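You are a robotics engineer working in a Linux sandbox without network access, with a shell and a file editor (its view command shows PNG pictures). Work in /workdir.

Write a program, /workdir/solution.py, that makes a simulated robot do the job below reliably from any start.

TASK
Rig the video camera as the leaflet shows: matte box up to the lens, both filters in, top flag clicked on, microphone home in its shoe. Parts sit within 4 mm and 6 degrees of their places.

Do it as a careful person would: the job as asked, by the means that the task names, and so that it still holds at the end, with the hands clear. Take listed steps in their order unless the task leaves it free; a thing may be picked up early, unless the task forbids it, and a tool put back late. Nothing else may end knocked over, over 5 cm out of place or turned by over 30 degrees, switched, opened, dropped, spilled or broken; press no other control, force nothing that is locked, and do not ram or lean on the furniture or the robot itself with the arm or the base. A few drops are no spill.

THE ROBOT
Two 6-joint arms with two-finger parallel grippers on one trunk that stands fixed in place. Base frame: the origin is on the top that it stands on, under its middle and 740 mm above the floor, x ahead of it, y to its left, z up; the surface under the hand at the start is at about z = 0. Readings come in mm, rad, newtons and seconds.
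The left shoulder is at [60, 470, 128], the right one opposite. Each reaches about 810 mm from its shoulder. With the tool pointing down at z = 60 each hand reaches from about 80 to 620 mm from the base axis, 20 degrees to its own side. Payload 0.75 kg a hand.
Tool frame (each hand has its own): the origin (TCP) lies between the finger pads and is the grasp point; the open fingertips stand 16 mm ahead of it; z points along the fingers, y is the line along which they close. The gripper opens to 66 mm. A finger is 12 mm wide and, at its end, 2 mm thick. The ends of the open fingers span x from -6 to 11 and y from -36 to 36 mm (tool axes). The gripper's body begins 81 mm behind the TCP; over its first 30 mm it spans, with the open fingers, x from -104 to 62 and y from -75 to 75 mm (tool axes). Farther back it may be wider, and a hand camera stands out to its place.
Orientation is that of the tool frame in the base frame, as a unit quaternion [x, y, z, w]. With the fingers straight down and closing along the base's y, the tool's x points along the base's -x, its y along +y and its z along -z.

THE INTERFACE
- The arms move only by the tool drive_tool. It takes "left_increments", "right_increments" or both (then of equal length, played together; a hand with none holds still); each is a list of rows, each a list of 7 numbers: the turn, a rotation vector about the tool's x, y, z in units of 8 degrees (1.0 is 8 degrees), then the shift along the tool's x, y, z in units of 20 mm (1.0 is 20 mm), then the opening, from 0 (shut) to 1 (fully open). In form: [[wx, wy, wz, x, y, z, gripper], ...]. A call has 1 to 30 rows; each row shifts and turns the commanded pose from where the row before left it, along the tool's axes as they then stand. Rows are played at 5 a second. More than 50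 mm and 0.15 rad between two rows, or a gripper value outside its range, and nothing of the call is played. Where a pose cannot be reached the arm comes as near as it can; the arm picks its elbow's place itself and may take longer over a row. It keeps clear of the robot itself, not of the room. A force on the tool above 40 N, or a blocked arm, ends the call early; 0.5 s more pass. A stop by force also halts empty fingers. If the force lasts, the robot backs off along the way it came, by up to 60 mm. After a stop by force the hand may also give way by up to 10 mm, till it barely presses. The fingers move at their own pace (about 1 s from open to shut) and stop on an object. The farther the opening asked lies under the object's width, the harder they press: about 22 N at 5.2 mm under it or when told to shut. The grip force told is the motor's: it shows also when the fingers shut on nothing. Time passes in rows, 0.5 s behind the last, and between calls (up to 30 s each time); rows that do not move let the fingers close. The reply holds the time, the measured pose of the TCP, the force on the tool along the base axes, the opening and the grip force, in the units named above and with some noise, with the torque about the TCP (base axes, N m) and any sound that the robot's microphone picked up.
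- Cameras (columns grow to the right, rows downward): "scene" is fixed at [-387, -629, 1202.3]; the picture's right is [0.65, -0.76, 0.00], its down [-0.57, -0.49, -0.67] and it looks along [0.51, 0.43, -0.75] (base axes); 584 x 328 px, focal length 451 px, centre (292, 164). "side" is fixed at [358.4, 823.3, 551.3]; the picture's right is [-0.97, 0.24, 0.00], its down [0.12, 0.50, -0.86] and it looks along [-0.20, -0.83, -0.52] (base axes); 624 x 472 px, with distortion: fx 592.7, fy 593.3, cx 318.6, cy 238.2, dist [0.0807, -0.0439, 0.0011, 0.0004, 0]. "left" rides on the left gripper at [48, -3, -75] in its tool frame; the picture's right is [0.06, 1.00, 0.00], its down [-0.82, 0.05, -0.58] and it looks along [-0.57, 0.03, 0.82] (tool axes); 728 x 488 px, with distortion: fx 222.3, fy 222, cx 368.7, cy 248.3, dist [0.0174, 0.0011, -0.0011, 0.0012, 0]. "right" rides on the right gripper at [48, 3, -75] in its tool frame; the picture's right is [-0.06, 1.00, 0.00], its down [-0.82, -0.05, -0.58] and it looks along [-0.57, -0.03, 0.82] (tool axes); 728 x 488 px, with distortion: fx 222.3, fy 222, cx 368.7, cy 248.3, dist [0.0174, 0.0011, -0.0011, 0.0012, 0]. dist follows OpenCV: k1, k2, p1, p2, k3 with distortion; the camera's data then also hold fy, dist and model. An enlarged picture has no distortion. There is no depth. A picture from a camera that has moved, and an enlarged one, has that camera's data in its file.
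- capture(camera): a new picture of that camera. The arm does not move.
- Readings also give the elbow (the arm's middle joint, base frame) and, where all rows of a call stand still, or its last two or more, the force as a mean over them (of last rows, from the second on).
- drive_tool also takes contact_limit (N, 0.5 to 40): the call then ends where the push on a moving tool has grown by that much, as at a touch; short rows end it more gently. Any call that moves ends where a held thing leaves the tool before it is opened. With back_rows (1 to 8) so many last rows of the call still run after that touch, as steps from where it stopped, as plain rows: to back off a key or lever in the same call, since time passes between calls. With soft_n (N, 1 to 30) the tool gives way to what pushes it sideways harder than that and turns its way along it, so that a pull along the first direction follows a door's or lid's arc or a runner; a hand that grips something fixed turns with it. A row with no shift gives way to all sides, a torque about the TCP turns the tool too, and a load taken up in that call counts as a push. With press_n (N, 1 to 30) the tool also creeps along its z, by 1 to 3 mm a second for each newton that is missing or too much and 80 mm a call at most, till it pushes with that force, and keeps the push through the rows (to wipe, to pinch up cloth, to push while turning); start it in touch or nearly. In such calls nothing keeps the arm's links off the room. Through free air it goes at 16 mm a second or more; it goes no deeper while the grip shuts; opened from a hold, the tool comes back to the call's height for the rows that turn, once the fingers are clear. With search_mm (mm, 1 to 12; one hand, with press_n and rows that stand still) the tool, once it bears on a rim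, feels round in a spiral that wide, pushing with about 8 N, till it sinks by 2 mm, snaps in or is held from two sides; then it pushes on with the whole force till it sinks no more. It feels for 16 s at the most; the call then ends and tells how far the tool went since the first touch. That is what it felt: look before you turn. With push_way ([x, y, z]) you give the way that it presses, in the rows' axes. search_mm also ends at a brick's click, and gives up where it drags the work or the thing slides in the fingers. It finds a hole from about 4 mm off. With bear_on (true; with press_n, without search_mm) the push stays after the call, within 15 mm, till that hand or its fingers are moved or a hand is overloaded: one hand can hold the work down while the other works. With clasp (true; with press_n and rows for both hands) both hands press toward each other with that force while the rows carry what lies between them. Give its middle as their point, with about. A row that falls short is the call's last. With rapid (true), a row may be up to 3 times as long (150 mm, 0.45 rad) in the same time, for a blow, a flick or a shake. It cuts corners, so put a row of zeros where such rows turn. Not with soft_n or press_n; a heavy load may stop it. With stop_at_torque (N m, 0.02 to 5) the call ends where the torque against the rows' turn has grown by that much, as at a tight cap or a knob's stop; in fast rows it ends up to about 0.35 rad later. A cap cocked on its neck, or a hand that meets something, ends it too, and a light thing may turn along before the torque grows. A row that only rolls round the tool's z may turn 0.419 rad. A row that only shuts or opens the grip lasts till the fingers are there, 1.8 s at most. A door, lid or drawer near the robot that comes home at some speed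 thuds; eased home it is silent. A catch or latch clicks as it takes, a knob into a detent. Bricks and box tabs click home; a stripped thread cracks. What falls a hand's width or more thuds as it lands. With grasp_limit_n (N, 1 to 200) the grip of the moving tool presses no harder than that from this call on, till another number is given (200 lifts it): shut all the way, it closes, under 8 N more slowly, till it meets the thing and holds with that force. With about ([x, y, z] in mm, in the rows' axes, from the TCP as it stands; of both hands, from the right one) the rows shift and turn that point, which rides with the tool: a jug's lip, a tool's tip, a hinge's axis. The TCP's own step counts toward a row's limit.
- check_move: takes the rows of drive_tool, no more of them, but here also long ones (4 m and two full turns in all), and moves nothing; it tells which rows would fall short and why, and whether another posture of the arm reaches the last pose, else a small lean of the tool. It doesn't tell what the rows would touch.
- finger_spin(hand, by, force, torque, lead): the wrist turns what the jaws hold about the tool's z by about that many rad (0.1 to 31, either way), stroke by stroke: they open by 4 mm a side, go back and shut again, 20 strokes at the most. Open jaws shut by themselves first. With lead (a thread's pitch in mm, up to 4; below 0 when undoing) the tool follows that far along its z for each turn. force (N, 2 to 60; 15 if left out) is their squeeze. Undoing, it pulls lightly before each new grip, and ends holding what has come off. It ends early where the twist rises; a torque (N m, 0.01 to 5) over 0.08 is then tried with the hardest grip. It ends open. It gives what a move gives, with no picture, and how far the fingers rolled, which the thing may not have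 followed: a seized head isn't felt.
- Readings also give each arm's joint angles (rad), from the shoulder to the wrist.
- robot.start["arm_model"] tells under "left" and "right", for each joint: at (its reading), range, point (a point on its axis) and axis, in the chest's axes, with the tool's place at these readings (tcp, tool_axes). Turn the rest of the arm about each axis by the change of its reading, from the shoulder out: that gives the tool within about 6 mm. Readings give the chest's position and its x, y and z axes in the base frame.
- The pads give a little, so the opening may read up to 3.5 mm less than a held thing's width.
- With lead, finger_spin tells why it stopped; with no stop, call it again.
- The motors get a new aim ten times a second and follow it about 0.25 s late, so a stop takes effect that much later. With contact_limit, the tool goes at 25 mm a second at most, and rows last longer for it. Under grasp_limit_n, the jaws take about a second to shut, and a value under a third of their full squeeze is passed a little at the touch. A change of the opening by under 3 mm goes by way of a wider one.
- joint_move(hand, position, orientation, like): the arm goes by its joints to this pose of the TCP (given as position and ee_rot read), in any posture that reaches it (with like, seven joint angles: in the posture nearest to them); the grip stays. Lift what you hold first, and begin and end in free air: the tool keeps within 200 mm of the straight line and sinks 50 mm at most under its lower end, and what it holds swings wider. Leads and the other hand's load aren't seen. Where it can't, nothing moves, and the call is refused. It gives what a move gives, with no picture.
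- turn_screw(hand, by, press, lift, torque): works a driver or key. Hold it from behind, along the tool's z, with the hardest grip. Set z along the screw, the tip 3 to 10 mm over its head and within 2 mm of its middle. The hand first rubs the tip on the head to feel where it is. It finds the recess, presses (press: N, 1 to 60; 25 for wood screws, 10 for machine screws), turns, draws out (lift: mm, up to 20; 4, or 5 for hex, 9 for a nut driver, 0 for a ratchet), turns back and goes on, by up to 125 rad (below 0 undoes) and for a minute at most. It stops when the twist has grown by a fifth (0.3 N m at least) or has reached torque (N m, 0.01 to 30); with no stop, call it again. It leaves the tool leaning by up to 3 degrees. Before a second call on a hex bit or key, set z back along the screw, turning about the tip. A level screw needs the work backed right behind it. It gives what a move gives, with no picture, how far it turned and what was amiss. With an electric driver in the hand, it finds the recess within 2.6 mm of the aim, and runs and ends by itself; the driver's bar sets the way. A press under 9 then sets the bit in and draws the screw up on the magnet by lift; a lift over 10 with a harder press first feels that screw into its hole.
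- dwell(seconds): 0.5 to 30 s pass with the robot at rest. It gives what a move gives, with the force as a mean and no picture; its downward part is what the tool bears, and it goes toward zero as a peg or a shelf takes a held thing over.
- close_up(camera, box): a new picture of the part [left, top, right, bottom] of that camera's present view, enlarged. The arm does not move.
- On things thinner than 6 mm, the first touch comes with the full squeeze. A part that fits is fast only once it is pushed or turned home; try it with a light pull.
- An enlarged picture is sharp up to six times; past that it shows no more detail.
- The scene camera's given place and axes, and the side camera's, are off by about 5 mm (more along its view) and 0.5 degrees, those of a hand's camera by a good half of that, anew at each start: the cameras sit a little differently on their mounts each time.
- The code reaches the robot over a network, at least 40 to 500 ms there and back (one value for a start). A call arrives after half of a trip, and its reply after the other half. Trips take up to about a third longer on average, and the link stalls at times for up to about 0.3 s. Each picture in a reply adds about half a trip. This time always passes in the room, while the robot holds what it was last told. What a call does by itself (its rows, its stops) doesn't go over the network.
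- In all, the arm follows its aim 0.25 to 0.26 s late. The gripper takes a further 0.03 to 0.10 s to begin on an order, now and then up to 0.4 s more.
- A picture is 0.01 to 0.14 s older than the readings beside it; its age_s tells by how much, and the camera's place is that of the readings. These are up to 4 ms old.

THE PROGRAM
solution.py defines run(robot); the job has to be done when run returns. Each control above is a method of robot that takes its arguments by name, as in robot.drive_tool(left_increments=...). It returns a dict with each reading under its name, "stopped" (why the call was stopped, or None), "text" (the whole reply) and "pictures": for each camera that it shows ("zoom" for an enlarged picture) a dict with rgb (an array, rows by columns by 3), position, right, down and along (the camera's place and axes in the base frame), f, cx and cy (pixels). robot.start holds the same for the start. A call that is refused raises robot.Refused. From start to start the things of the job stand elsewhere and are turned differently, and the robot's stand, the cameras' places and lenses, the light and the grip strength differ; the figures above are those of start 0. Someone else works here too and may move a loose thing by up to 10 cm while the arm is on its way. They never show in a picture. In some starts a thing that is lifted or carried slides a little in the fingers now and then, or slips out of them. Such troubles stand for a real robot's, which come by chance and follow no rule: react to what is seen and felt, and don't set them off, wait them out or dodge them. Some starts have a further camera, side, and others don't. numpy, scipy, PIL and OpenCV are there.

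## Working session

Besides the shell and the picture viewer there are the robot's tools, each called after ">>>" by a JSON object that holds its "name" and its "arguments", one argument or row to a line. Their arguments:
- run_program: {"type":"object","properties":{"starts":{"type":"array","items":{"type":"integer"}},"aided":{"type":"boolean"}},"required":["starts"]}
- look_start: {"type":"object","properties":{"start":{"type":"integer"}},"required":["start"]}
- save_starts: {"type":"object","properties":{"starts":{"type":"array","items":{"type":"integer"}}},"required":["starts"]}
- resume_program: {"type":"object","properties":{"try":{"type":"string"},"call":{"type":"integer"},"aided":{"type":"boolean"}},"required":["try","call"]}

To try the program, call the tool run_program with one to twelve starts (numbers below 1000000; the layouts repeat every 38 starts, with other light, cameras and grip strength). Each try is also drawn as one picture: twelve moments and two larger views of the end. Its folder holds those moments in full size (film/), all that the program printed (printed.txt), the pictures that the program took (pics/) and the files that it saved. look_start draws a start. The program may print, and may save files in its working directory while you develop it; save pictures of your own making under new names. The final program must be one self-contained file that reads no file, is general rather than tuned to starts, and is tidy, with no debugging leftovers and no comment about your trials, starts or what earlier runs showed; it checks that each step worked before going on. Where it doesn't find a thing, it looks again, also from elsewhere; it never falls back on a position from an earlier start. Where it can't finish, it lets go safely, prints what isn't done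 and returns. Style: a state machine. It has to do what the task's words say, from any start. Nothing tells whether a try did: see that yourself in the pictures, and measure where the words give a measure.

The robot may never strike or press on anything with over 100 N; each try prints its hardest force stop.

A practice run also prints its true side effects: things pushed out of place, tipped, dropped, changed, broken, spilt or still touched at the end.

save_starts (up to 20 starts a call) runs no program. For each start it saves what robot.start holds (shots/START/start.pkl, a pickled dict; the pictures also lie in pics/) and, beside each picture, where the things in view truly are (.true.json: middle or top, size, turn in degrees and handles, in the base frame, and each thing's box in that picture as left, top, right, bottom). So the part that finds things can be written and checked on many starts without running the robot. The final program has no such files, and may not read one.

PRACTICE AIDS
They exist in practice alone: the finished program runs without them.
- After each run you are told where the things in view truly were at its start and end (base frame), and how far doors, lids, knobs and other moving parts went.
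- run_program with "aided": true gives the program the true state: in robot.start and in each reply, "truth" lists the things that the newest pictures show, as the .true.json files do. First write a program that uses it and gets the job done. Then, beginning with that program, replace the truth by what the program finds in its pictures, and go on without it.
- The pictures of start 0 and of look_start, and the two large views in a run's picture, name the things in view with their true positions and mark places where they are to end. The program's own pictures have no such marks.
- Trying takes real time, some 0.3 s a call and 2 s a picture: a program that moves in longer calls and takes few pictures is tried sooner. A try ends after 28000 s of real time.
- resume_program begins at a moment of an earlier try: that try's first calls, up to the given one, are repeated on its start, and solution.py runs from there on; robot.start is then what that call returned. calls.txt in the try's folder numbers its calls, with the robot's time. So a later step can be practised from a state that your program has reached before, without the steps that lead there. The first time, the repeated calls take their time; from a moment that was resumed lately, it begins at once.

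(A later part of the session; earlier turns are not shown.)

```bash
cd /workdir; cat src/f_world.py src/g_search.py src/g_vision.py
```

```text
# ---------------------------------------------------------------- estimate

class Fit:
    """The pose T of a shape in a camera's frame that best matches a picture's edges, near a guess."""

    def __init__(self, picture, shape, guess, covariance, blockers):
        self.picture, self.shape, self.guess, self.blockers = picture, shape, guess, blockers
        self.stiffness = np.linalg.inv(covariance)
        self.T, self.information, self.merit = guess, np.zeros((6, 6)), -np.inf
        self.quality = self.count = self.share = self.surprise = 0
        for start in self.candidates(guess, np.linalg.cholesky(covariance)):
            self.refine(start)

    def fair(self):
        """Whether enough edges agree; the farther from the guess, the more it takes."""
        return self.quality > 0.55 and self.count > 24 + 3 * min(self.surprise, 20)

    def evidence(self):
        return (self.quality - 0.4) * self.count ** 0.3

    def miscoloured(self, sight):
        """Whether a red shape lies on something blue, or a blue one on something red."""
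        u, v = np.rint(np.r_[sight.uv + 2 * sight.normal, sight.uv - 2 * sight.normal]).astype(int).T
        r, g, b = self.picture.rgb[v, u].T
        redness = np.mean(r > 2 * g + 5) - np.mean(b > 1.3 * r + 5)
        return {'red': redness < -0.2, 'blue': redness > 0.2}.get(self.shape.paints[0], False)

    def candidates(self, T, root):
        """A few rough poses, from a random search that narrows step by step."""
        sight = Sight(self.picture, self.shape, T, self.blockers, most=220)
        self.count = len(sight)
        if len(sight) < 12:
            return []
        random = np.random.default_rng(0)
        flow = sight.flow @ root
        power, modes = np.linalg.eigh(np.einsum('nik,nil->kl', flow, flow) / len(sight))
        pixels = np.sqrt(np.maximum(power, 1e-9))
        flow = np.float32(flow @ modes).reshape(-1, 6).T
        z = random.normal(size=(3000 if pixels[-1] > 8 else 600, 6)) * np.where(pixels > 0.7, 1.3, 0.5)
        z[0] = 0
        wide = pixels[-1] > 20
        for slack in [s for s in (16, 8, 4, 2) if s <= max(2, pixels[-1]) and not (wide and s == 2)]:
            for _ in range(3):
                uv = sight.uv + (z @ flow).reshape(len(z), -1, 2)
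                score = self.picture.closeness(uv, sight.normal, slack) @ sight.weight / sight.weight.sum()
                z = z[np.argsort(0.003 * (z * z).sum(1) - score)]
                leaders = z[distinct(z[:300] * pixels, 0.8 * slack, 14)]
                jitter = random.normal(size=(36 * len(leaders), 6)) * np.minimum(0.6, 0.5 * slack / pixels)
                z = np.vstack([leaders, np.repeat(leaders, 36, 0) + jitter])
        poses = [T @ nudge(root @ modes @ leader) for leader in leaders[distinct(leaders * pixels, 3, 3)]]
        if wide:
            narrow = root @ modes * np.minimum(0.8, 7 / pixels)
            return [closer for rough in poses[:2] for closer in self.candidates(rough, narrow)[:2]]
        return poses

    def refine(self, T):
        for width in (3.0, 1.8, 1.2):
            sight = Sight(self.picture, self.shape, T, self.blockers)
            if len(sight) < 12:
                return
            where, clear = self.picture.crossings(sight.uv, sight.normal, int(2 * width) + 3)
            n, J = np.arange(len(sight)), sight.across
            gone, step = offset(inv(self.guess) @ T), np.zeros(6)
            for _ in range(4):
                agree = clear * np.exp(-0.5 * ((where - (J @ step)[:, None]) / np.hypot(width, sight.blur)[:, None]) ** 2)
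                pick = agree.argmax(1)
                weight = agree[n, pick] * sight.precision
                information = J.T @ (J * weight[:, None])
                step = np.linalg.solve(information + self.stiffness, J.T @ (weight * where[n, pick]) - self.stiffness @ gone)
            T = T @ nudge(step)
        quality = agree[n, pick] @ sight.weight / sight.weight.sum()
        surprise = (gone + step) @ self.stiffness @ (gone + step)
        merit = quality - 0.002 * surprise - 2 / len(sight)
        if merit > self.merit and not self.miscoloured(sight):
            self.T, self.information, self.merit = T, information, merit
            self.quality, self.count, self.share, self.surprise = quality, len(sight), sight.share, surprise


def distinct(points, apart, most):
    """The numbers of the first points that each lie that far from all earlier chosen ones."""
    chosen, free = [], np.ones(len(points), bool)
    while free.any() and len(chosen) < most:
        chosen.append(free.argmax())
        free &= norm(points - points[chosen[-1]]) > apart
    return chosen


def seen_from(C, blockers):
    back = inv(C)
    return [(shape, back @ T, grow) for shape, T, grow in blockers]


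class World:
    """One Kalman filter over the poses of things and cameras and the errors of the arms' readings."""

    OFFSET = np.array([1.2, 0.8, 1.0, 4.0, 2.0, 2.0]) * DEG
    PLAY = np.array([0.06, 0.06, 0.08, 0.25, 0.15, 0.25]) * DEG
    SAG = np.array([0.4, 0.5, 0.4]) * DEG
    FOOTING = np.array([3.0, 3.0, 1.5])

    def __init__(self, arms):
        self.arms = arms
        self.value, self.slot, self.parent, self.P = {}, {}, {}, np.zeros((0, 0))
        self.posture = {hand: arm.q for hand, arm in arms.items()}
        for hand in arms:
            self.doubt(hand)
        for name in SHAPES:
            self.put(name, IN_STAND.get(name, np.eye(4)), spread6((0.7, 0.7, 0.3), (0.2, 1.5, 0.7)),
                     'stand' if name in IN_STAND else None)
        self.lost = set(SHAPES) - set(IN_STAND)
        self.bench = np.array([(-400, -700), (800, 700)])

    def put(self, name, value, spread, parent=None):
        if name not in self.slot:
            self.slot[name] = len(self.P) + np.arange(len(spread))
            self.P = np.pad(self.P, (0, len(spread)))
        k = self.slot[name]
        self.P[k, :] = self.P[:, k] = 0
        self.P[k, k] = np.square(spread)
        self.value[name], self.parent[name] = value if name in self.arms else nudge(offset(value)), parent

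    def doubt(self, hand):
        """Forgets how far an arm's readings are off."""
        self.put(hand, np.zeros(18), np.r_[self.OFFSET, self.PLAY, self.SAG, self.FOOTING])

    def state(self):
        return {name: value.copy() for name, value in self.value.items()}, dict(self.parent), self.P.copy()

    def restore(self, state):
        self.value, self.parent, self.P = state

    def loosen(self, name, spread, about=np.eye(4)):
        """Allows that a thing has moved by so much in the frame `about`, which is given in its own."""
        root = adjoint(about) * spread
        self.P[np.ix_(self.slot[name], self.slot[name])] += root @ root.T

    def unsettle(self, name, mm=5.0, degrees=5.0):
        """Allows that a thing has shifted where it is, and what it stands on has shifted on the table."""
        root = self.root(name)
        if root in SHAPES:
            self.loosen(root, spread6((mm, mm, 0), (0, 0, degrees)), pose(self.value[root][:3, :3].T, SHAPES[root].middle))
        if root != name:
            self.loosen(name, spread6(mm, degrees), shift(*SHAPES[name].middle))

    def attach(self, name, parent):
        T, G = self.relation(name, parent)
        F = np.eye(len(self.P))
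        F[self.slot[name]] = G
        self.P = F @ self.P @ F.T
        self.value[name], self.parent[name] = nudge(offset(T)), parent

    def things(self):
        """The things whose places are known."""
        return [name for name in SHAPES if self.root(name) not in self.lost]

    def root(self, name):
        return self.root(self.parent[name]) if self.parent[name] else name

    def follow_arms(self):
        """The play in the joints changes as they move."""
        for hand, arm in self.arms.items():
            keep = np.exp(-0.02 - abs(arm.q - self.posture[hand]).max() / 0.25)
            self.posture[hand] = arm.q
            k = self.slot[hand][6:12]
            self.value[hand][6:12] *= keep
            self.P[k, :] *= keep
            self.P[:, k] *= keep
            self.P[k, k] += (1 - keep ** 2) * self.PLAY ** 2

    @staticmethod
    def joint_errors(q):
        """How the true joint angles differ from those read, per unit of each error term."""
        upper, fore, tool = np.sin([q[1] + 0.2, q[1] + q[2], q[1] + q[2] + q[4] * np.cos(q[3])])
        sag = np.zeros((6, 3))
        sag[[1, 2, 4], [0, 1, 2]] = 0.7 * upper + 0.5 * fore + 0.1 * tool - 0.6, fore + 0.2 * tool - 0.9, tool
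        return np.c_[np.eye(6), np.eye(6), sag, np.zeros((6, 3))]

    def hand_frames(self, hand, q):
        T, axes, points = self.arms[hand].frames(q + self.joint_errors(q) @ self.value[hand])
        footing = self.value[hand][15:]
        return shift(*footing) @ T, axes, points + footing

    def joints_for(self, hand, T):
        """The joint readings at which the hand truly has the pose T."""
        q = self.arms[hand].inverse(shift(*-self.value[hand][15:]) @ T)
        return q - self.joint_errors(q - self.value[hand][:6]) @ self.value[hand]

    def locate(self, name):
        """A frame's pose, and how it moves, in its own axes, with the filter's state."""
        if name is None:
            return np.eye(4), np.zeros((6, len(self.P)))
        if name in self.arms:
            q = self.arms[name].q
            T, axes, points = self.hand_frames(name, q)
            own = np.r_[np.cross(points, axes).T, axes.T] @ self.joint_errors(q)
            own[:3, 15:] = np.eye(3)
            J = np.zeros((6, len(self.P)))
            J[:, self.slot[name]] = adjoint(inv(T)) @ own
            return T, J
        T, J = self.locate(self.parent[name])
        J = adjoint(inv(self.value[name])) @ J
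        J[:, self.slot[name]] += np.eye(6)
        return T @ self.value[name], J

    def relation(self, name, frame):
        (A, JA), (B, JB) = self.locate(name), self.locate(frame)
        T = inv(B) @ A
        return T, JA - adjoint(inv(T)) @ JB

    def where(self, name, frame=None):
        return self.relation(name, frame)[0]

    def covariance(self, name, frame):
        G = self.relation(name, frame)[1]
        return G @ self.P @ G.T + np.diag(spread6(0.01, 0.005) ** 2)

    def correct(self, name, frame, T, information):
        """Takes in that the thing has the pose T in the frame, with the given information matrix."""
        moved = np.zeros(len(self.P))
        for _ in range(3):
            now, G = self.relation(name, frame)
            gain = self.P @ G.T @ information @ np.linalg.inv(np.eye(6) + G @ self.P @ G.T @ information)
            step = gain @ (offset(inv(now) @ T) + G @ moved) - moved
            moved += step
            for key, value in self.value.items():
                d = step[self.slot[key]]
                self.value[key] = value + d if key in self.arms else value @ nudge(d)
        self.P = self.P - gain @ G @ self.P
        self.P = (self.P + self.P.T) / 2

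    def ground(self, name):
        """Takes in that a thing whose lowest point is near the table lies on it."""
        T, points = self.where(name), SHAPES[name].points
        lowest = points[apply(T, points)[:, 2].argmin()]
        height, rise = apply(T, lowest)[2], np.r_[T[2, :3], np.cross(lowest, T[2, :3])]
        if height < 5:
            self.correct(name, None, shift(z=-height) @ T, np.outer(rise, rise))

    def limbs(self, hand, q):
        shoulder, elbow, wrist = self.hand_frames(hand, q)[2][1:4]
        found = [(PEDESTAL, shift(*shoulder))]
        for a, b in ((shoulder, elbow), (elbow, wrist)):
            u, v = spokes(unit(b - a), 4)[:2]
            found.append((LIMB, pose(np.c_[u, v, unit(b - a)], a)))
        return found

    def shape(self, name):
        return hand_shape(round(self.arms[name].gap)) if name in self.arms else SHAPES[name]

    def blockers(self, name, camera, absent=None):
        """All that may stand between a camera and a thing: shapes, poses and margins."""
        found = [(TRUNK, np.eye(4), 6.0)]
        for hand in sorted(set(self.arms) - {absent}):
            found += [(shape, T, 6.0) for shape, T in self.limbs(hand, self.arms[hand].q)]
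            if hand != name:
                found.append((self.shape(hand), self.where(hand), 0.7 if camera == hand else 2.0))
        return found + [(SHAPES[other], self.where(other), 0.0 if other in ('stand', 'box') else 0.3)
                        for other in self.things() if other != name]

    def fit(self, picture, eye, name, extra=0.0, within=1e3 * np.eye(6)):
        """Fits a thing as far from its estimate as the doubt and `extra` allow, but not much beyond `within`."""
        shape = self.shape(name)
        slack, bound = (adjoint(shift(*shape.middle)) @ root for root in (np.diag(spread6(0.5, 0.4) + extra), within))
        covariance = 2 * self.covariance(name, eye) + slack @ slack.T
        covariance = np.linalg.inv(np.linalg.inv(covariance) + np.linalg.inv(bound @ bound.T))
        blockers = seen_from(self.where(eye), self.blockers(name, self.parent[eye]))
        return Fit(picture, shape, self.where(name, eye), covariance, blockers)

    def absorb(self, fit, eye, name):
        """Takes a fit in, less the pull of its guess, and with no more trust than the models deserve."""
        H = fit.information + 1e-4 * fit.stiffness
        gone = offset(inv(fit.guess) @ fit.T)
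        T = fit.T @ nudge(np.linalg.solve(H + 0.3 * fit.stiffness, fit.stiffness @ gone))
        middle = fit.shape.middle
        root = np.c_[adjoint(shift(*middle)) * spread6(0.08, 0.05), np.r_[0.003 * (inv(T)[:3, 3] - middle), 0, 0, 0]]
        self.correct(name, eye, T, np.linalg.inv(np.linalg.inv(H) + root @ root.T))


# ------------------------------------------------------------------ search

class Search:
    """Where a thing that rests on the table may be, going by the colours and edges in one picture."""

    AREA = np.array([(-40, -640), (680, 560)])
    CELL = 80

    def __init__(self, world, picture, eye, name, table=None):
        self.picture, self.eye, self.camera = picture, eye, world.where(eye)
        self.name, self.shape = name, SHAPES[name]
        self.blockers = seen_from(self.camera, world.blockers(name, world.parent[eye]))
        coarse = picture.rgb[::4, ::4]
        rays = picture.rays(np.indices(coarse.shape[:2]).reshape(2, -1).T[:, ::-1] * 4 + 1.5)
        ground = rays * np.minimum(self.camera[2, 3] / np.maximum(-rays @ self.camera[2, :3], 1e-6), 4000)[:, None]
        hit = np.min([shape.hit(inv(B)[:3, 3], apply(inv(B), ground), grow + 3) for shape, B, grow in self.blockers], 0)
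        bare = (hit > 1) & (abs(apply(self.camera, ground) - [280, 0, 0]) < [300, 520, 1]).all(1)
        self.table = np.median(coarse.reshape(-1, 3)[bare | ~bare.any()], 0) + 1 if table is None else table
        depth = np.where(hit > 1, np.inf, hit * ground[:, 2] + 5).reshape(coarse.shape[:2])
        self.known = cv2.resize(depth, picture.rgb.shape[1::-1], interpolation=cv2.INTER_NEAREST)
        self.known[[0, -1]] = self.known[:, [0, -1]] = 0
        self.stains = self.paint_maps()

    def paint_maps(self):
        """For each paint, how much each pixel looks like it, with the table's colour taken out."""
        rgb = cv2.GaussianBlur(self.picture.rgb, (0, 0), 0.8) / self.table
        light = rgb.mean(2)
        r, g, b = np.moveaxis(rgb, 2, 0) / (light + 0.1)
        plain = np.maximum((b - r - 0.05) / 0.12, (0.42 - light) / 0.15)
        maps = {'plain': np.minimum(plain, (0.8 - abs(r - b)) / 0.3), 'paper': np.minimum(b - r - 0.04, light - 0.3) / 0.1,
                'red': np.minimum(r - g - 0.3, 0.5 * (r - g) + b - g) / 0.25, 'blue': (b - r - 0.45) / 0.25,
                'orange': np.minimum(r - g - 0.25, g - b - 0.2) / 0.2}
        maps['plain'][np.isfinite(self.known) & (maps['plain'] > 0.3)] = np.nan
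        return {paint: np.clip(value, 0, 1) for paint, value in maps.items()}

    def pixels(self, P):
        """The pixels of points in the camera's frame, as places and as indices, and which are out of sight."""
        uv = self.picture.project(P)
        u, v = (np.clip(uv[..., k] + 0.5, 0, self.known.shape[1 - k] - 1).astype(int) for k in (0, 1))
        return uv, (v, u), self.known[v, u] < abs(P[..., 2])

    def stain(self, T, shifts=np.zeros((1, 3)), unseen=0.35, weight=1.0):
        """How well the colours agree with the thing at T in the camera's frame, for each shift of it."""
        shares = []
        for paint, P in self.shape.flesh.items():
            _, index, hidden = self.pixels(apply(T, P) + shifts[:, None])
            value = self.stains[paint][index]
            hidden |= np.isnan(value)
            shares.append(np.average(np.where(hidden, unseen, value), 1, np.where(hidden, weight, 1)))
        return np.mean(shares, 0)

    def tint(self, T):
        """How well the colours agree with as much of the thing as shows."""
        return self.stain(T, unseen=0.6, weight=0.05)[0]

    def varied(self, poses, most):
        """The first few of the poses that differ."""
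        marks = np.array([apply(T, corners(*zip(self.shape.low, self.shape.high))).ravel() for T in poses])
        return [poses[k] for k in distinct(marks, 1.2 * self.shape.reach, most)]

    def sweep(self, starts, gate=0.45):
        """The likeliest poses first, of those that come from turning and shifting these within a cell of the table."""
        back, found = inv(self.camera), []
        for start in starts:
            middle = apply(start, self.shape.middle)
            depth = apply(back, middle)[2]
            scale = self.picture.f[0] / max(depth, 80)
            slack = min((1.5, 3, 6, 12), key=lambda s: abs(np.log(s / scale / (2 + 0.045 * self.shape.reach))))
            n = int(np.ceil(self.CELL * scale / slack / 1.2))
            shifts = corners(*[((np.arange(n) + 0.5) / n - 0.5) * self.CELL] * 2, [0]) @ back[:3, :3].T
            poses = [back @ shift(*middle) @ turn(yaw * DEG * Z) @ shift(*-middle) @ start for yaw in range(0, 360, 15)]
            if depth < 40 or max(self.stain(T, shifts[::3]).max() for T in poses[::5]) < gate - 0.03:
                continue
            for T in poses:
                stain = self.stain(T, shifts)
                if stain.max() > gate:
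                    near, stain = shifts[stain > gate], stain[stain > gate]
                    score = self.support(T, near, near[stain.argmax()], slack) + 0.5 * stain
                    found.append((score.max(), self.camera @ shift(*near[score.argmax()]) @ T))
        return [T for _, T in sorted(found, key=lambda entry: -entry[0])]

    def support(self, T, shifts, typical, slack):
        """How well the edges agree with the thing at T in the camera's frame, for each shift of it."""
        sight = Sight(self.picture, self.shape, shift(*typical) @ T, most=120, spacing=1)
        if len(sight) < 12:
            return 0.0
        uv, _, hidden = self.pixels(apply(T, sight.points) + shifts[:, None])
        edges = np.where(hidden, 0.15, self.picture.closeness(uv, sight.normal, slack))
        return edges @ sight.weight / sight.weight.sum() * np.sqrt(sight.share)

    def centred(self, rest, point):
        return shift(*(point - apply(rest, self.shape.middle)[:len(point)])) @ rest

    def all_over(self, rests, bench):
        """Starts for a sweep of as much of the table as the arms reach."""
        cells = corners(*[np.arange(low + self.CELL / 2, high, self.CELL) for low, high in np.clip(self.AREA, *bench).T])
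        return [self.centred(rest, cell) for rest in rests for cell in cells]

    def in_line(self, rests, point):
        """Starts for a sweep round the line of sight through the point."""
        eye, heights = self.camera[:3, 3], [apply(rest, self.shape.middle)[2] for rest in rests]
        return [self.centred(rest, eye + (point - eye) * (eye[2] - z) / max(eye[2] - point[2], 1)) for rest, z in zip(rests, heights)]


# ------------------------------------------------------------------ vision

def camera_pose(data):
    u, _, v = np.linalg.svd(np.c_[data['right'], data['down'], data['along']])
    return pose(u @ v, data['position'])


def eye_of(camera):
    return camera + ' eye'


class Vision:
    """Takes pictures and feeds what they show to the estimate."""

    def __init__(self, robot, world):
        self.robot, self.world = robot, world
        self.lens, self.mount = {}, {}
        for camera, data in robot.start['pictures'].items():
            self.lens[camera] = Picture(data)
            if camera in world.arms:
                self.mount[camera] = inv(world.arms[camera].reading) @ camera_pose(data)
                world.put(eye_of(camera), self.mount[camera], spread6((1.6, 1.6, 2.9), 0.3), camera)
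                self.match(self.lens[camera], camera, camera)
            else:
                world.put(eye_of(camera), camera_pose(data), spread6((4, 4, 8), 0.45))
        self.fixed = [camera for camera in self.lens if camera not in self.mount]

    def shoot(self, camera, points=None):
        """A new picture, enlarged to the given points of the base frame; None if they are out of view."""
        lens = self.lens[camera]
        if points is None:
            data = self.robot.capture(camera=camera)['pictures'][camera]
        else:
            C = apply(inv(self.world.where(eye_of(camera))), points)
            full = np.array([lens.width, lens.height])
            uv = np.clip(lens.project(C[C[:, 2] > 10]), 0, full)
            if not len(uv) or np.ptp(uv, axis=0).min() < 3:
                return None
            size = full * np.clip((np.ptp(uv, axis=0) + 14) / full, 1 / 6, 0.99).max()
            low = np.clip((uv.min(0) + uv.max(0) - size) / 2, 0.5, full - size - 0.5)
            data = self.robot.close_up(camera=camera, box=np.r_[low, low + size].round(1).tolist())['pictures']['zoom']
        if camera in self.mount:
            self.world.arms[camera].note(camera_pose(data) @ inv(self.mount[camera]))
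        self.world.follow_arms()
        return Picture(data)

    def match(self, picture, camera, name):
        """Corrects a thing's pose by the picture, if it shows the thing about where it should be."""
        world, eye = self.world, eye_of(camera)
        fit = world.fit(picture, eye, name)
        if fit.count > 80 and (fit.quality < 0.65 or fit.surprise > 20) and name in SHAPES:
            wider = world.fit(picture, eye, name, extra=spread6(5, 5))
            telling = wider.share > 0.3 and wider.count > max(80, 0.7 * fit.count)
            if telling and wider.quality > max(0.62, fit.quality + 0.08 * (fit.surprise < 20) - 0.01):
                world.unsettle(name)
                fit = wider
        if fit.fair():
            world.absorb(fit, eye, name)
        return fit.fair()

    def decide(self, name, parent, poses, spread, about, pictures):
        """Puts a thing at that one of several rough poses on `parent` which the pictures bear out best, if any.

        The poses are uncertain by `spread` in the frame `about`, which is given in the parent's.
        """
        world, best = self.world, (-np.inf, None)
        for T in poses:
            before, fits = world.state(), []
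            world.put(name, T, np.zeros(6), parent)
            world.loosen(name, spread, inv(T) @ about)
            for camera in filter(pictures.get, pictures):
                fits.append(world.fit(pictures[camera], eye_of(camera), name))
                if fits[-1].fair():
                    world.absorb(fits[-1], eye_of(camera), name)
            score = sum(fit.evidence() for fit in fits)
            if score > best[0] and any(fit.quality > 0.66 and fit.count > 50 and fit.surprise < 15 for fit in fits):
                best = score, world.state()
            world.restore(before)
        if best[1]:
            world.restore(best[1])
        return bool(best[1])

    def look(self, camera, names, points=None):
        """Looks at the things, or at these points of them; tells which were seen."""
        if points is None:
            points = np.vstack([apply(self.world.where(name), SHAPES[name].points) for name in names])
        picture = self.shoot(camera, points)
        return [name for name in names if picture and self.match(picture, camera, name)]
```

```bash
cd /workdir; cat src/l_fit.py; cat exp/devwrap.py exp/job.py exp/slips.py; cat tools/dev.py tools/fake.py tools/rec.py
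```

```text
# ----------------------------------------------------------------- fitting

class Fitting:
    """One part in one hand, on its way into its place."""

    def __init__(self, hands, name, hand, grip):
        self.hands, self.world, self.vision = hands, hands.world, hands.vision
        self.name, self.hand, self.grip = name, hand, grip
        self.part, self.host, self.arm = PARTS[name], PLACES[name][0], hands.arms[hand]
        self.balks, self.stuck, self.aside, self.lag = 0, False, np.zeros(2), np.zeros(6)
        self.hold_at_entry = None

    def pick_up(self, back=0):
        """The hand's pose for taking the part where it lies, or so far back from that."""
        return backed(self.world.where(self.name) @ self.grip.pose, back)

    def held(self):
        return self.arm.opening == 0 and max(self.grip.width - 5, 0.7) < self.arm.gap < self.grip.width + 4

    def depth(self):
        return self.hands.depth(self.name)

    def entered(self):
        """Whether the whole nose has been seen to go in."""
        return self.hold_at_entry is not None

    def engaged(self):
        return self.entered() or self.hands.engaged(self.name)

    def nearly_home(self):
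        return self.entered() and self.depth() > self.part.slide - 5

    def hold(self):
        """The hand's pose on the part. Once that has entered it swivels between the pads, and the hand need not follow."""
        T = self.world.where(self.hand, self.name)
        swivel = rotvec(inv(self.hold_at_entry) @ T)[1] if self.entered() else 0.0
        return T @ shift(*PAD) @ turn((np.clip(swivel, -2 * DEG, 2 * DEG) - swivel) * Y) @ shift(*-PAD)

    def box_gap(self):
        """How far the box that takes this part stands from the lens."""
        return self.hands.miss('box')[0] if self.host == 'box' else 0.0

    def goal(self, depth, aside=(0, 0)):
        """The hand's pose for the part to be so far in. A part that is in the box draws the box toward the lens."""
        part, place = self.part, self.hands.home(self.name)
        if self.host == 'box' and self.engaged():
            draw = np.clip(self.box_gap() + 0.7, 0, 0.5 + 4 * self.depth() / part.slide)
            place = place @ shift(-draw)
            if self.entered():
                place = self.hands.home('box', max(self.box_gap() - draw, -0.7)) @ PLACES[self.name][1]
        cant = part.cant * np.clip(2 - depth / (part.bite + 3), 0, 1)
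        lead = part.lead + (depth - part.slide) * part.way + aside @ part.across
        return place @ shift(*lead) @ turn(cant) @ shift(*-part.lead) @ self.hold()

    def move(self, *poses, pace=2.0, force=np.zeros(3)):
        """Glides through the poses and pushes with the force, given in the part's axes, at its leading point."""
        push = self.hands.home(self.name)[:3, :3] @ force, apply(self.world.where(self.name, self.hand), self.part.lead)
        stopped = self.arm.creep(self.hands.stations(self.hand, poses) + self.lag, pace, False, push)
        if stopped or not self.held():
            raise Setback(stopped or f'the {TITLES[self.name]} is no longer in the hand')

    def insist(self, goal, pace):
        """Moves to the goal, and from then on aims the joints further by some of what they fell short."""
        def limited(turns, mm):
            return turns / max(1, norm(turns * Arm.LEVER) / mm)

        self.move(goal, pace=pace)
        short = self.world.joints_for(self.hand, goal) - self.arm.q
        self.lag = limited(0.9 * self.lag + 0.6 * limited(short, 4), 7 if self.entered() else 3)

    def look(self, camera):
        """Looks at the nose and its opening, or at the whole part once the nose is in; tells what was seen."""
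        shape, own = SHAPES[self.name], camera == self.hand
        if self.depth() > self.part.bite or (own and self.name == 'box'):
            spans = np.c_[shape.low - 20, shape.high + 20]
        else:
            spans = self.part.nose[:, None] + np.outer([28, shape.high[1] + 24, 28], [-1, 1])
        names = [self.name, self.host][::1 if own else -1] + ['rig'] * (self.host == 'box')
        return self.vision.look(camera, names, apply(self.world.where(self.name), corners(*spans)))

    def gauge(self):
        """Measures how the part sits in the hand, where it may have slid and swivelled; tells if that worked."""
        world, cameras, pads = self.world, (self.hand, *self.vision.fixed, OTHER[self.hand]), shift(*PAD)
        world.loosen(self.name, spread6(1.5, 3), world.where(self.hand, self.name) @ pads)
        if not self.held() or self.vision.look(self.hand, [self.name]):
            return self.held()
        reach = norm(apply(world.where(self.name, self.hand), SHAPES[self.name].points) - PAD).max()
        around = apply(world.where(self.hand), PAD + reach * directions(30))
        poses = [pads @ turn(swivel * DEG * Y) @ inv(self.grip.pose @ pads) for swivel in range(-105, 106, 15)]
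        return self.vision.decide(self.name, self.hand, poses, spread6((5, 1, 5), (4, 6, 4)), pads,
                                  {camera: self.vision.shoot(camera, around) for camera in cameras})

    def slipped(self):
        """Whether the part sits quite otherwise in the hand than it was taken."""
        change = offset(inv(self.grip.pose) @ self.hold())
        return norm(change[:3]) > 8 or norm(change[3:]) > 10 * DEG

    def as_held(self):
        return self.hand, self.grip._replace(pose=self.hold())

    def inspect(self):
        """Measures the part against what takes it, allowing that all of them have given a little."""
        world, seen = self.world, []
        world.loosen(self.name, spread6(0.3, (0.5, 1.2, 0.5)), self.grip.pose @ shift(*PAD))
        world.unsettle('rig', 0.2, 0.1)
        if self.host == 'box':
            world.loosen('box', spread6((1.0, 0.1, 0.1), (0.1, 0.4, 0.3)), shift(-8, 0, 16))
        for camera in (self.hand, OTHER[self.hand], *self.vision.fixed):
            seen += self.look(camera)
            if min(seen.count(self.name), seen.count(self.host)) > 1:
                break
        for name in (self.name, self.host):
            if name not in seen:
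                raise Setback(f'the {TITLES[name]} is not where it should be')
        if self.depth() < 1.5:
            self.hold_at_entry = None
        elif not self.entered() and self.engaged() and self.depth() > self.part.bite:
            self.hold_at_entry = self.hold()
        for name in [self.name] * self.entered() + ['box'] * (self.host == 'box'):
            self.hands.confine(name)

    def line_up(self):
        """Holds the part just short of its opening, and square to it."""
        self.lag = np.zeros(6)
        self.move(self.goal(-3.5, self.aside))
        self.inspect()
        if self.depth() < 0:
            lead = self.world.where(self.name, self.hand) @ shift(*self.part.lead)
            self.hands.trim(self.hand, self.goal(-3.5, self.aside), lead, spread6(0.4 + 1.5 * abs(self.part.way), 0.6))

    def probe(self, depth):
        """Goes on to that depth and pushes lightly while circling."""
        self.insist(self.goal(depth, self.aside), 1.2)
        swing, force = min(0.7 + 0.3 * self.balks, 1.8), min(1.5 + 0.25 * self.balks, 3.0)
        circles = [self.goal(depth, self.aside + swing * np.sin(a / 4) * np.array([np.cos(a), np.sin(a)]))
                   for a in np.linspace(0, 4 * np.pi, 11)]
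        self.move(*circles, pace=0.8, force=force * self.part.way)

    def advance(self):
        """One step further in: by feel at the opening or where the part sticks, else in a longer stride."""
        before = max(self.depth(), 0)
        if self.stuck or not self.entered():
            stride = 1.5
            self.probe(before + stride)
        else:
            stride = min(before + 4, 18, self.part.slide - before)
            self.insist(self.goal(before + stride), 2)
        self.inspect()
        self.stuck = self.depth() - before < max(1, 0.4 * stride) or not (self.engaged() or self.depth() < 1.5)
        if self.stuck and not self.nearly_home():
            self.balks += 1
            self.aside = np.array([np.cos(2.4 * self.balks), np.sin(2.4 * self.balks)]) * (self.balks > 3)
            if self.engaged():
                self.ease_back(2)
            else:
                self.line_up()

    def ease_back(self, mm):
        self.move(self.goal(self.depth() - mm - norm(self.lag * Arm.LEVER) / 3, self.aside))
        self.inspect()

    def press(self, force):
        """Pushes the part home, and eases off again."""
        self.move(self.goal(self.part.slide + 1), pace=1, force=force * self.part.way)
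        self.insist(self.goal(self.part.slide), 1)
        self.inspect()

    def shortfall(self):
        """How far the part, or the box that takes it, is from its stop."""
        return max(-self.hands.miss(self.name)[:3] @ self.part.way, self.box_gap())

    def back_out(self):
        """Draws a part that has barely entered out again, step by step; tells whether it is free."""
        for _ in range(5):
            if -2 < self.depth() < 20 and not self.nearly_home():
                self.ease_back(7)
        return self.depth() < 0



# ======== dev
import pickle, time
np.set_printoptions(suppress=True, precision=2, linewidth=200)
TRUE={'video camera':'rig','matte box':'box','red filter':'red','blue filter':'blue','top flag':'flag','orange microphone':'mic','filter stand':'stand','leaflet':'leaflet'}
def truepose(t): return pose(rot(Z*t['yaw']*DEG),[t['centre'][0],t['centre'][1],t['foot_top_z'][0]])
class Dev:
    calls=[];fits=[];lines=[];t=0;truth={}
def say(*a):
    Dev.lines.append(f'[{len(Dev.calls)} {Dev.t:.0f}s] '+' '.join(f'{x:.2f}' if isinstance(x,float) else str(x) for x in a))
def six(d):
    if np.ndim(d)==2: d=offset(d)
    return '('+' '.join(f'{x:.1f}' for x in d[:3])+' | '+' '.join(f'{x/DEG:.1f}' for x in d[3:])+')'
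def _strip(r):
    return {**r,'pictures':{k:{a:b for a,b in v.items() if a!='rgb'} for k,v in r['pictures'].items()}}
class Tap:
    def __init__(s,robot): s.r=robot;s.start=robot.start;s.Refused=robot.Refused;Dev.truth.update({TRUE.get(t["name"]):t for t in robot.start.get("truth") or []})
    def __getattr__(s,n):
        def f(**k):
            r=getattr(s.r,n)(**k);Dev.calls.append((n,k,_strip(r)));Dev.t=r.get('t',Dev.t)
            for t in r.get('truth') or []: Dev.truth[TRUE.get(t['name'])]=t
            extra=[l for l in r['text'].split('\n') if not l.startswith(('t:','left_','right_','chest','left joints','right joints'))]
            if n=='drive_tool' and (r['stopped'] or extra): say('REPLY',r['stopped'],extra)
            return r
        return f
def _key(w,sh):
    for k,v in {**SHAPES,'LIMB':LIMB,'PEDESTAL':PEDESTAL,'TRUNK':TRUNK,**{round(a.gap):w.shape(h) for h,a in w.arms.items()}}.items():
        if v is sh: return k
_trim=Hands.trim
def _trim2(self,hand,goal,frame,tol):
    a=six(inv(goal@frame)@self.world.where(hand)@frame);n=len(Dev.calls);_trim(self,hand,goal,frame,tol)
    say(' trim',a,len(Dev.calls)-n,six(inv(goal@frame)@self.world.where(hand)@frame))
Hands.trim=_trim2
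_fit=World.fit
def _fit2(self,picture,eye,name,*a,**k):
    f=_fit(self,picture,eye,name,*a,**k)
    if f.count>=12 and 'within' not in k:
        s=Sight(picture,f.shape,f.T,f.blockers)
        Dev.fits.append(dict(call=getattr(picture,'call',len(Dev.calls)),eye=eye,name=name,T=f.T,guess=f.guess,q=f.quality,n=f.count,uv=np.float16(s.uv),gaps={h:a.gap for h,a in self.arms.items()},blockers=[(_key(self,b[0]),b[1],b[2]) for b in f.blockers]))
        m=shift(*f.shape.middle)
        say('  fit',eye[:-4],name,f'q{f.quality:.2f} n{f.count} s{f.surprise:.0f}',six(inv(f.guess@m)@f.T@m),'WIDE' if a or k else '')
    return f
World.fit=_fit2
_pinit=Picture.__init__
def _pinit2(self,data): _pinit(self,data);self.call=len(Dev.calls)
Picture.__init__=_pinit2
_winit=World.__init__
def _winit2(self,arms): _winit(self,arms);Dev.world=self
World.__init__=_winit2
Dev.snaps={}
def snap():
    w=Dev.world;Dev.snaps[len(Dev.calls)]=pickle.dumps(({k:v for k,v in w.__dict__.items() if k!='arms'},{h:{k:v for k,v in a.__dict__.items() if k!='robot'} for h,a in w.arms.items()}))
def wrap(main):
    def run(robot):
        import traceback
        t=time.process_time()
        try: main(Tap(robot))
        except Exception: say(traceback.format_exc());print(traceback.format_exc()[-600:])
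        snap();pickle.dump(Dev.snaps,open('snaps.pkl','wb'))
        say('cpu',time.process_time()-t)
        open('log.txt','w').write('\n'.join(Dev.lines)+'\n');pickle.dump((_strip(robot.start),Dev.calls,Dev.fits),open('log.pkl','wb'))
    return run
def judge(name,T):
    if name not in Dev.truth: return '?'
    t=Dev.truth[name];m=SHAPES[name].middle
    return '%.0f/%.0f/%.0f'%(norm(t['centre']-apply(T,m)),np.arccos(np.clip(T[2,2],-1,1))/DEG-t.get('tilt',0),(np.arctan2(T[1,0],T[0,0])/DEG-t['yaw']+180)%360-180)
def desc(name,T):
    u=T[2,:3];k=abs(u).argmax();m=apply(T,SHAPES[name].middle)
    return '%s%s%.0f(%.0f,%.0f,%.0f)'%('+-'[int(u[k]<0)],'XYZ'[k],np.arccos(min(abs(u[k]),1))/DEG,*m)
def err(F):
    n=shift(*F.part.lead);return 'd%.1f '%F.depth()+six(inv(F.hands.home(F.name)@n)@F.world.where(F.name)@n)+(' box '+six(F.hands.miss('box')) if F.host=='box' else '')
_ins=Fitting.inspect
def _ins2(F):
    _ins(F);say(' err',err(F),'grip',six(inv(F.grip.pose)@F.world.where(F.hand,F.name)) if F.world.parent[F.name]==F.hand else '','b%d lag%.1f'%(F.balks,norm(F.lag*Arm.LEVER)))
Fitting.inspect=_ins2
def _state(n):
    f=getattr(Job,n)
    def g(s):
        if n!='insert': snap()
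        say('STATE',n,s.name,*((s.work.hand,'gap',s.work.arm.gap,six(inv(s.work.grip.pose)@s.world.where(s.work.hand,s.work.name))) if s.holding() and n!='insert' else ()))
        try: r=f(s)
        except (Setback,s.robot.Refused) as e: say('SETBACK',e);raise
        if n=='release': Dev.out.append('%s b%d %.1f'%(s.name,s.work.balks,s.hands.miss('box')[0]))
        if n=='check_box': Dev.out[-1]+='>%.1f'%s.hands.miss('box')[0];say(' box',six(s.hands.miss('box')))
        if n=='relocate': Dev.out.append('RELOC')
        if n=='plan':
            T=s.world.where(s.name);t='[%d] %s %s %s%.0f lean%.0f >%s'%(len(Dev.calls),desc(s.name,T),judge(s.name,T),s.work.hand[0],s.work.grip.width,np.arccos(-(T@s.work.grip.pose)[2,2])/DEG,'fit' if s.layover is None else desc(s.name,s.layover));say('PLAN',t)
            if s.name in s.finder.fallen or s.layover is not None: print(' ',t)
        if n=='report': print(*Dev.out,sep='; ')
        return r
    g.__name__=n;setattr(Job,n,g)
Dev.out=[]
_names=list(Job.__dict__)
for _n in _names[_names.index('survey'):]:
    if not _n.startswith('_'): _state(_n)
run=wrap(run)
_carry=Job.carry
def _carry2(s):
    w=s.work
    if SLIP.get(s.name,0)>0:
        SLIP[s.name]-=1
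        rnd=np.random.default_rng(int(abs(s.robot.start['pictures']['scene']['position'][0]*100))+sum(SLIP.values())+SEED)
        q=s.world.joints_for(w.hand,shift(z=36*(s.name=='mic'))@w.goal(-36));st=Room(s.world,w.hand).route(q)
        qs=[w.arm.q]
        for b in st: qs+=w.arm.between(qs[-1],b,10,.05)
        qs=qs[:2+int(len(qs)*rnd.uniform()**2)]
        w.arm.play([w.arm.aim_for(q) for q in qs])
        w.arm.grip(min(66,w.grip.width+9));w.arm.grip(0);say('SIMSLIP',s.name,w.arm.gap);s.setbacks=0;s.attempts[s.name]=0
        if not w.held(): raise Setback('SIM %s [%d] %s'%(s.name,len(Dev.calls),desc(s.name,s.world.where(s.name))))
    return _carry(s)
_carry2.__name__='carry';Job.carry=_carry2
SEED=0
SLIP=dict(red=2,blue=2,flag=1,mic=1)
import os
os.environ['OMP_NUM_THREADS']='1';os.environ['OPENBLAS_NUM_THREADS']='1'
import glob,json,pickle,time,sys
for _f in sorted(glob.glob('/workdir/src/*.py')): exec(compile(open(_f).read(),_f,'exec'))
sys.path.insert(0,'/workdir/tools')
from mont import mont
np.set_printoptions(suppress=True,precision=2,linewidth=200)
TRUE={'video camera':'rig','matte box':'box','red filter':'red','blue filter':'blue','top flag':'flag','orange microphone':'mic','filter stand':'stand','leaflet':'leaflet'}
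def truepose(t): return pose(rot(Z*t['yaw']*DEG),[t['centre'][0],t['centre'][1],t['foot_top_z'][0]])
def truth(s):
    th={}
    for f in glob.glob(f'/workdir/shots/{s%38}/pics/*.true.json'):
        for t in json.load(open(f))['things']: th[TRUE[t['name']]]=truepose(t)
    return th
def start(s): return pickle.load(open(f'/workdir/shots/{s}/start.pkl','rb'))
def campose(p):
    R=np.c_[p['right'],p['down'],p['along']];u,_,v=np.linalg.svd(R);return pose(u@v,p['position'])
def overlay(pic,shape,T,blockers=(),im=None,col=(0,255,0),gamma=.6,k=1):
    if im is None:
        im=np.uint8(255*(pic.rgb/255)**gamma)
        if k!=1: im=cv2.resize(im,None,fx=k,fy=k,interpolation=cv2.INTER_CUBIC)
    s=Sight(pic,shape,T,blockers,spacing=4/k)
    for u,v in (s.uv+.5)*k-.5:
        im[int(round(v)),int(round(u))]=col
    return im

Arm.allows=lambda s,*q: True
def load_world(d,call=None):
    S=pickle.load(open(glob.glob('/workdir/runs/'+d)[0]+'/snaps.pkl','rb'));W,A=pickle.loads(S[max(k for k in S if call is None or k<=call)])
    w=World.__new__(World);w.__dict__=W;w.arms={}
    for h in A: w.arms[h]=Arm.__new__(Arm);w.arms[h].__dict__=A[h]
    return w
def true_world(s):
    from types import SimpleNamespace as NS
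    r=NS(start=start(s));w=World({h:Arm(r,h) for h in OTHER});v=Vision(r,w)
    for n,T in truth(s).items():
        if n in IN_STAND: w.put(n,IN_STAND[n],spread6(1,1),'stand')
        else: w.put(n,T,spread6(1,1));w.lost.discard(n)
    w.bench=w.where("rig")[:2,3]+BENCH
    return w,v
from rec import *
class Done(Exception): pass
class Fake:
    class Refused(Exception): pass
    def __init__(s,d,upto):
        s.R=R=Rec(d);s.n=0;s.upto=upto;s.start=R.S
        for k,v in s.start['pictures'].items(): v['rgb']=np.asarray(Image.open(R.d+f'/pics/000_{k}.png').convert('RGB'))
    def __getattr__(s,n):
        def f(**k):
            if s.n>=s.upto: raise Done()
            name,args,r=s.R.calls[s.n];s.n+=1
            assert name==n,(s.n,name,n)
            for v in r['pictures'].values(): v['rgb']=np.asarray(Image.open(s.R.F[s.n]).convert('RGB'))
            return r
        return f
import sys;sys.path.insert(0,'/workdir/tools')
from dev import *
from PIL import Image
class Rec:
    def __init__(s,d):
        s.d=d=glob.glob('/workdir/runs/'+d)[0];s.S,s.calls,s.fits=pickle.load(open(d+'/log.pkl','rb'))
        files=sorted((f for f in glob.glob(d+'/pics/*.png') if '/000_' not in f[len(d):]),key=lambda f:int(f.split('/')[-1].split('_')[0]))
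        s.F=dict(zip([i+1 for i,c in enumerate(s.calls) if c[2]['pictures']],files));s.L=open(d+'/log.txt').read().split('\n')
        s.states=[(int(l[1:].split()[0]),*l.split()[3:5]) for l in s.L if 'STATE' in l]
    def pic(s,c): return Picture({**list(s.calls[c-1][2]['pictures'].values())[0],'rgb':np.asarray(Image.open(s.F[c]).convert('RGB'))})
    def state(s,c): return [x[1:] for x in s.states if x[0]<c][-1]
    def at(s,c): return {f['name']:f for f in s.fits[::-1] if f['call']==c}
def blockers(f): return [({**SHAPES,'LIMB':LIMB,'PEDESTAL':PEDESTAL,'TRUNK':TRUNK}.get(k) or hand_shape(k),T,g) for k,T,g in f['blockers']]
def six(d):
    if np.ndim(d)==2: d=offset(d)
    return '('+' '.join(f'{x:.1f}' for x in d[:3])+' | '+' '.join(f'{x/DEG:.1f}' for x in d[3:])+')'
def refit(pic,f,mm=1.5,deg=1,T=None):
    sh=SHAPES[f['name']];r=adjoint(shift(*sh.middle))*spread6(mm,deg)
    return Fit(pic,sh,f['T'] if T is None else T,r@r.T,blockers(f))
```

```bash
cd /workdir; cat tools/ed.py; cat tools/lg.sh; tools/lg.sh 026_start12 112 175 'HUNCH|STATE|SIM' 200 | head -20; ls runs | tail -15; cat tools/chain.py | head -40
```

```text
def sub(f,*pairs):
    p='/workdir/'+f;s=open(p).read()
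    for a,b in zip(pairs[::2],pairs[1::2]):
        assert s.count(a)==1,(f,s.count(a),a)
        s=s.replace(a,b)
    open(p,'w').write(s)
def cut(f,a,b,new):
    p='/workdir/'+f;s=open(p).read()
    assert s.count(a)==1,(f,s.count(a),a)
    i=s.index(a);j=s.index(b,i) if b else len(s)
    open(p,'w').write(s[:i]+new+s[j:])
#!/bin/bash
# lg.sh run from to [regex]
awk -v a=$2 -v b=$3 '{n=substr($1,2)+0} /^\[/ && n>=a && n<=b' /workdir/runs/$1/log.txt | grep -v "STATE insert" | grep -E "${4:-.}" | cut -c1-${5:-170}
[116 201s] SIMSLIP red 0.00
[116 201s] STATE recover red right gap 0.00 (-0.5 0.3 -0.9 | 0.4 0.1 -0.3)
[122 216s] HUNCH left eye red [279. 183.  37.] 0.78,0.88,0.73,n255!:26/106/180 0.77,0.93,0.74,n256!:26/106/-0 0.66,0.52,0.26,n55:29/-35/0 0.62,0.86,0.37,n97!:64/52/179 0.77,0.76,0.03,n12!:71/64/24
[127 228s] HUNCH left eye red [303. 330.   4.]
[131 234s] HUNCH left eye red [379. 168.   4.]
[143 260s] HUNCH left eye red [306. 437.   4.]
[159 300s] HUNCH left eye red [276. 127.  53.] 0.76,0.87,0.89,n76:43/-29/1 0.62,0.58,0.73,n165!:47/59/0 0.57,0.71,0.82,n162!:46/136/-100 0.54,0.63,1.00,n98!:46/-29/79 0.43,0.38,0.66,n171!:49/-22/80
[162 307s] HUNCH left eye red [277. 183.  36.] 0.79,0.79,0.52,n109:28/-36/1 0.87,0.94,0.26,n45!:47/-33/0 0.66,0.93,0.90,n325!:25/106/178 0.64,0.96,0.94,n329!:24/107/-2 0.68,0.51,0.57,n127!:41/141/-179
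[165 316s] HUNCH left eye red [267. 235.  57.] 0.77,0.90,0.81,n116!:110/-2/143 0.79,0.98,0.71,n93!:112/88/144 0.72,0.96,0.86,n151!:104/106/143 0.68,0.94,0.87,n429!:23/107/180 0.63,0.99,0.71,n152!:111/
[165 316s] STATE survey red
[169 331s] HUNCH left eye red [279. 183.  37.] 0.83,0.95,0.51,n68!:101/-10/59 0.82,0.95,0.49,n71!:98/14/-120 0.75,0.98,0.61,n37!:93/-15/58 0.78,0.88,0.41,n37!:95/-15/-121 0.68,0.86,0.82,n87:55/-32/1
[172 340s] HUNCH left eye red [285. 186.  22.] 0.80,0.94,0.66,n264!:24/106/3 0.79,0.96,0.57,n214!:24/107/-177 0.75,0.60,0.75,n166!:51/114/-104 0.71,0.96,0.89,n98!:43/141/91 0.73,0.87,0.62,n112!:45/1/1
028_start78
028_start79
028_start92
029_start114
029_start115
029_start116
029_start117
029_start118
029_start119
029_start120
029_start122
029_start128
029_start139
029_start141
029_start145
# chain.py name seed n : offline regrasp chains from random fallen poses
import sys;sys.path.insert(0,'/workdir/tools')
from dev import *
name=sys.argv[1];rnd=np.random.default_rng(int(sys.argv[2]))
def desc(T): 
    u=T[2,:3];k=abs(u).argmax();m=apply(T,SHAPES[name].middle)
    return '%s%s(%.0f,%.0f,%.0f)'%('+-'[int(u[k]<0)],'XYZ'[k],*m)
def fall(w):
    sh=SHAPES[name];others=[(SHAPES[n],w.where(n)) for n in w.things() if n!=name]+[(TRUNK,np.eye(4))]+[(PEDESTAL,shift(*a.shoulder)) for a in w.arms.values()]
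    H=Hands(w,None)
    while 1:
        s=rnd.uniform()**2;p=(1-s)*w.where(name)[:2,3]+s*H.home(name)[:2,3]+rnd.normal(0,50,2)
        ups={'red':[X,-X],'blue':[X,-X],'flag':[Z,unit([-.26,0,-1]),-Z],'mic':[unit([0,1,.1]),unit([0,-1,.1]),Z],'box':[X,-X,Y,-Y,Z]}[name]
        T=turn(rnd.uniform(0,7)*Z)@sh.resting(ups[rnd.integers(len(ups))]);T=shift(*(p-apply(T,sh.middle)[:2]))@T
        if all(separation(sh,T,*o,5)>0 for o in others): return T
        if name in IN_STAND:
            S=w.where('stand');l=apply(inv(S),[*p,0]);k=abs(l[:2]).argmax();out=S[:3,k]*np.sign(l[k])
            if abs(l[k])<50: T=shift(z=30)@T
            else:
                P=apply(T,sh.points);foot=P[(P@out).argmax()]*[1,1,0]
                for a in range(0,80,2):
                    U=shift(*foot)@turn(a*DEG*np.cross(Z,out))@shift(*-foot)@T
                    if separation(sh,U,SHAPES['stand'],S,5)>0: break
                T=U
            if all(separation(sh,T,*o,5)>-.2 for o in others): return T
ok=0
for i in range(int(sys.argv[3])):
    s=int(rnd.integers(38));w,v=true_world(s);H=Hands(w,v)
    for h,a in w.arms.items(): a.q=H.lookout(h)
    for n in PARTS:
        if n==name: break
        w.put(n,PLACES[n][1],spread6(1,1),PLACES[n][0])
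    T=fall(w);w.put(name,T,spread6(1,1));o=[desc(T)];t=time.time()
    opts=list(itertools.product(w.arms,PARTS[name].grips))
    for k in range(4):
        c=H.choose_grip(name,opts)
        if c: o.append('FIT %s lean%.0f'%(c[0][0],np.arccos(-c[1].pose[2,2])/DEG));ok+=1;break
        try: c,T=H.choose_layover(name,opts,PARTS[name].ups)
        except Setback: o.append('NOWAY');break
        o.append('%s%.0f>'%(c[0][0],c[1].width)+desc(T));w.put(name,T,spread6(1,1))
```

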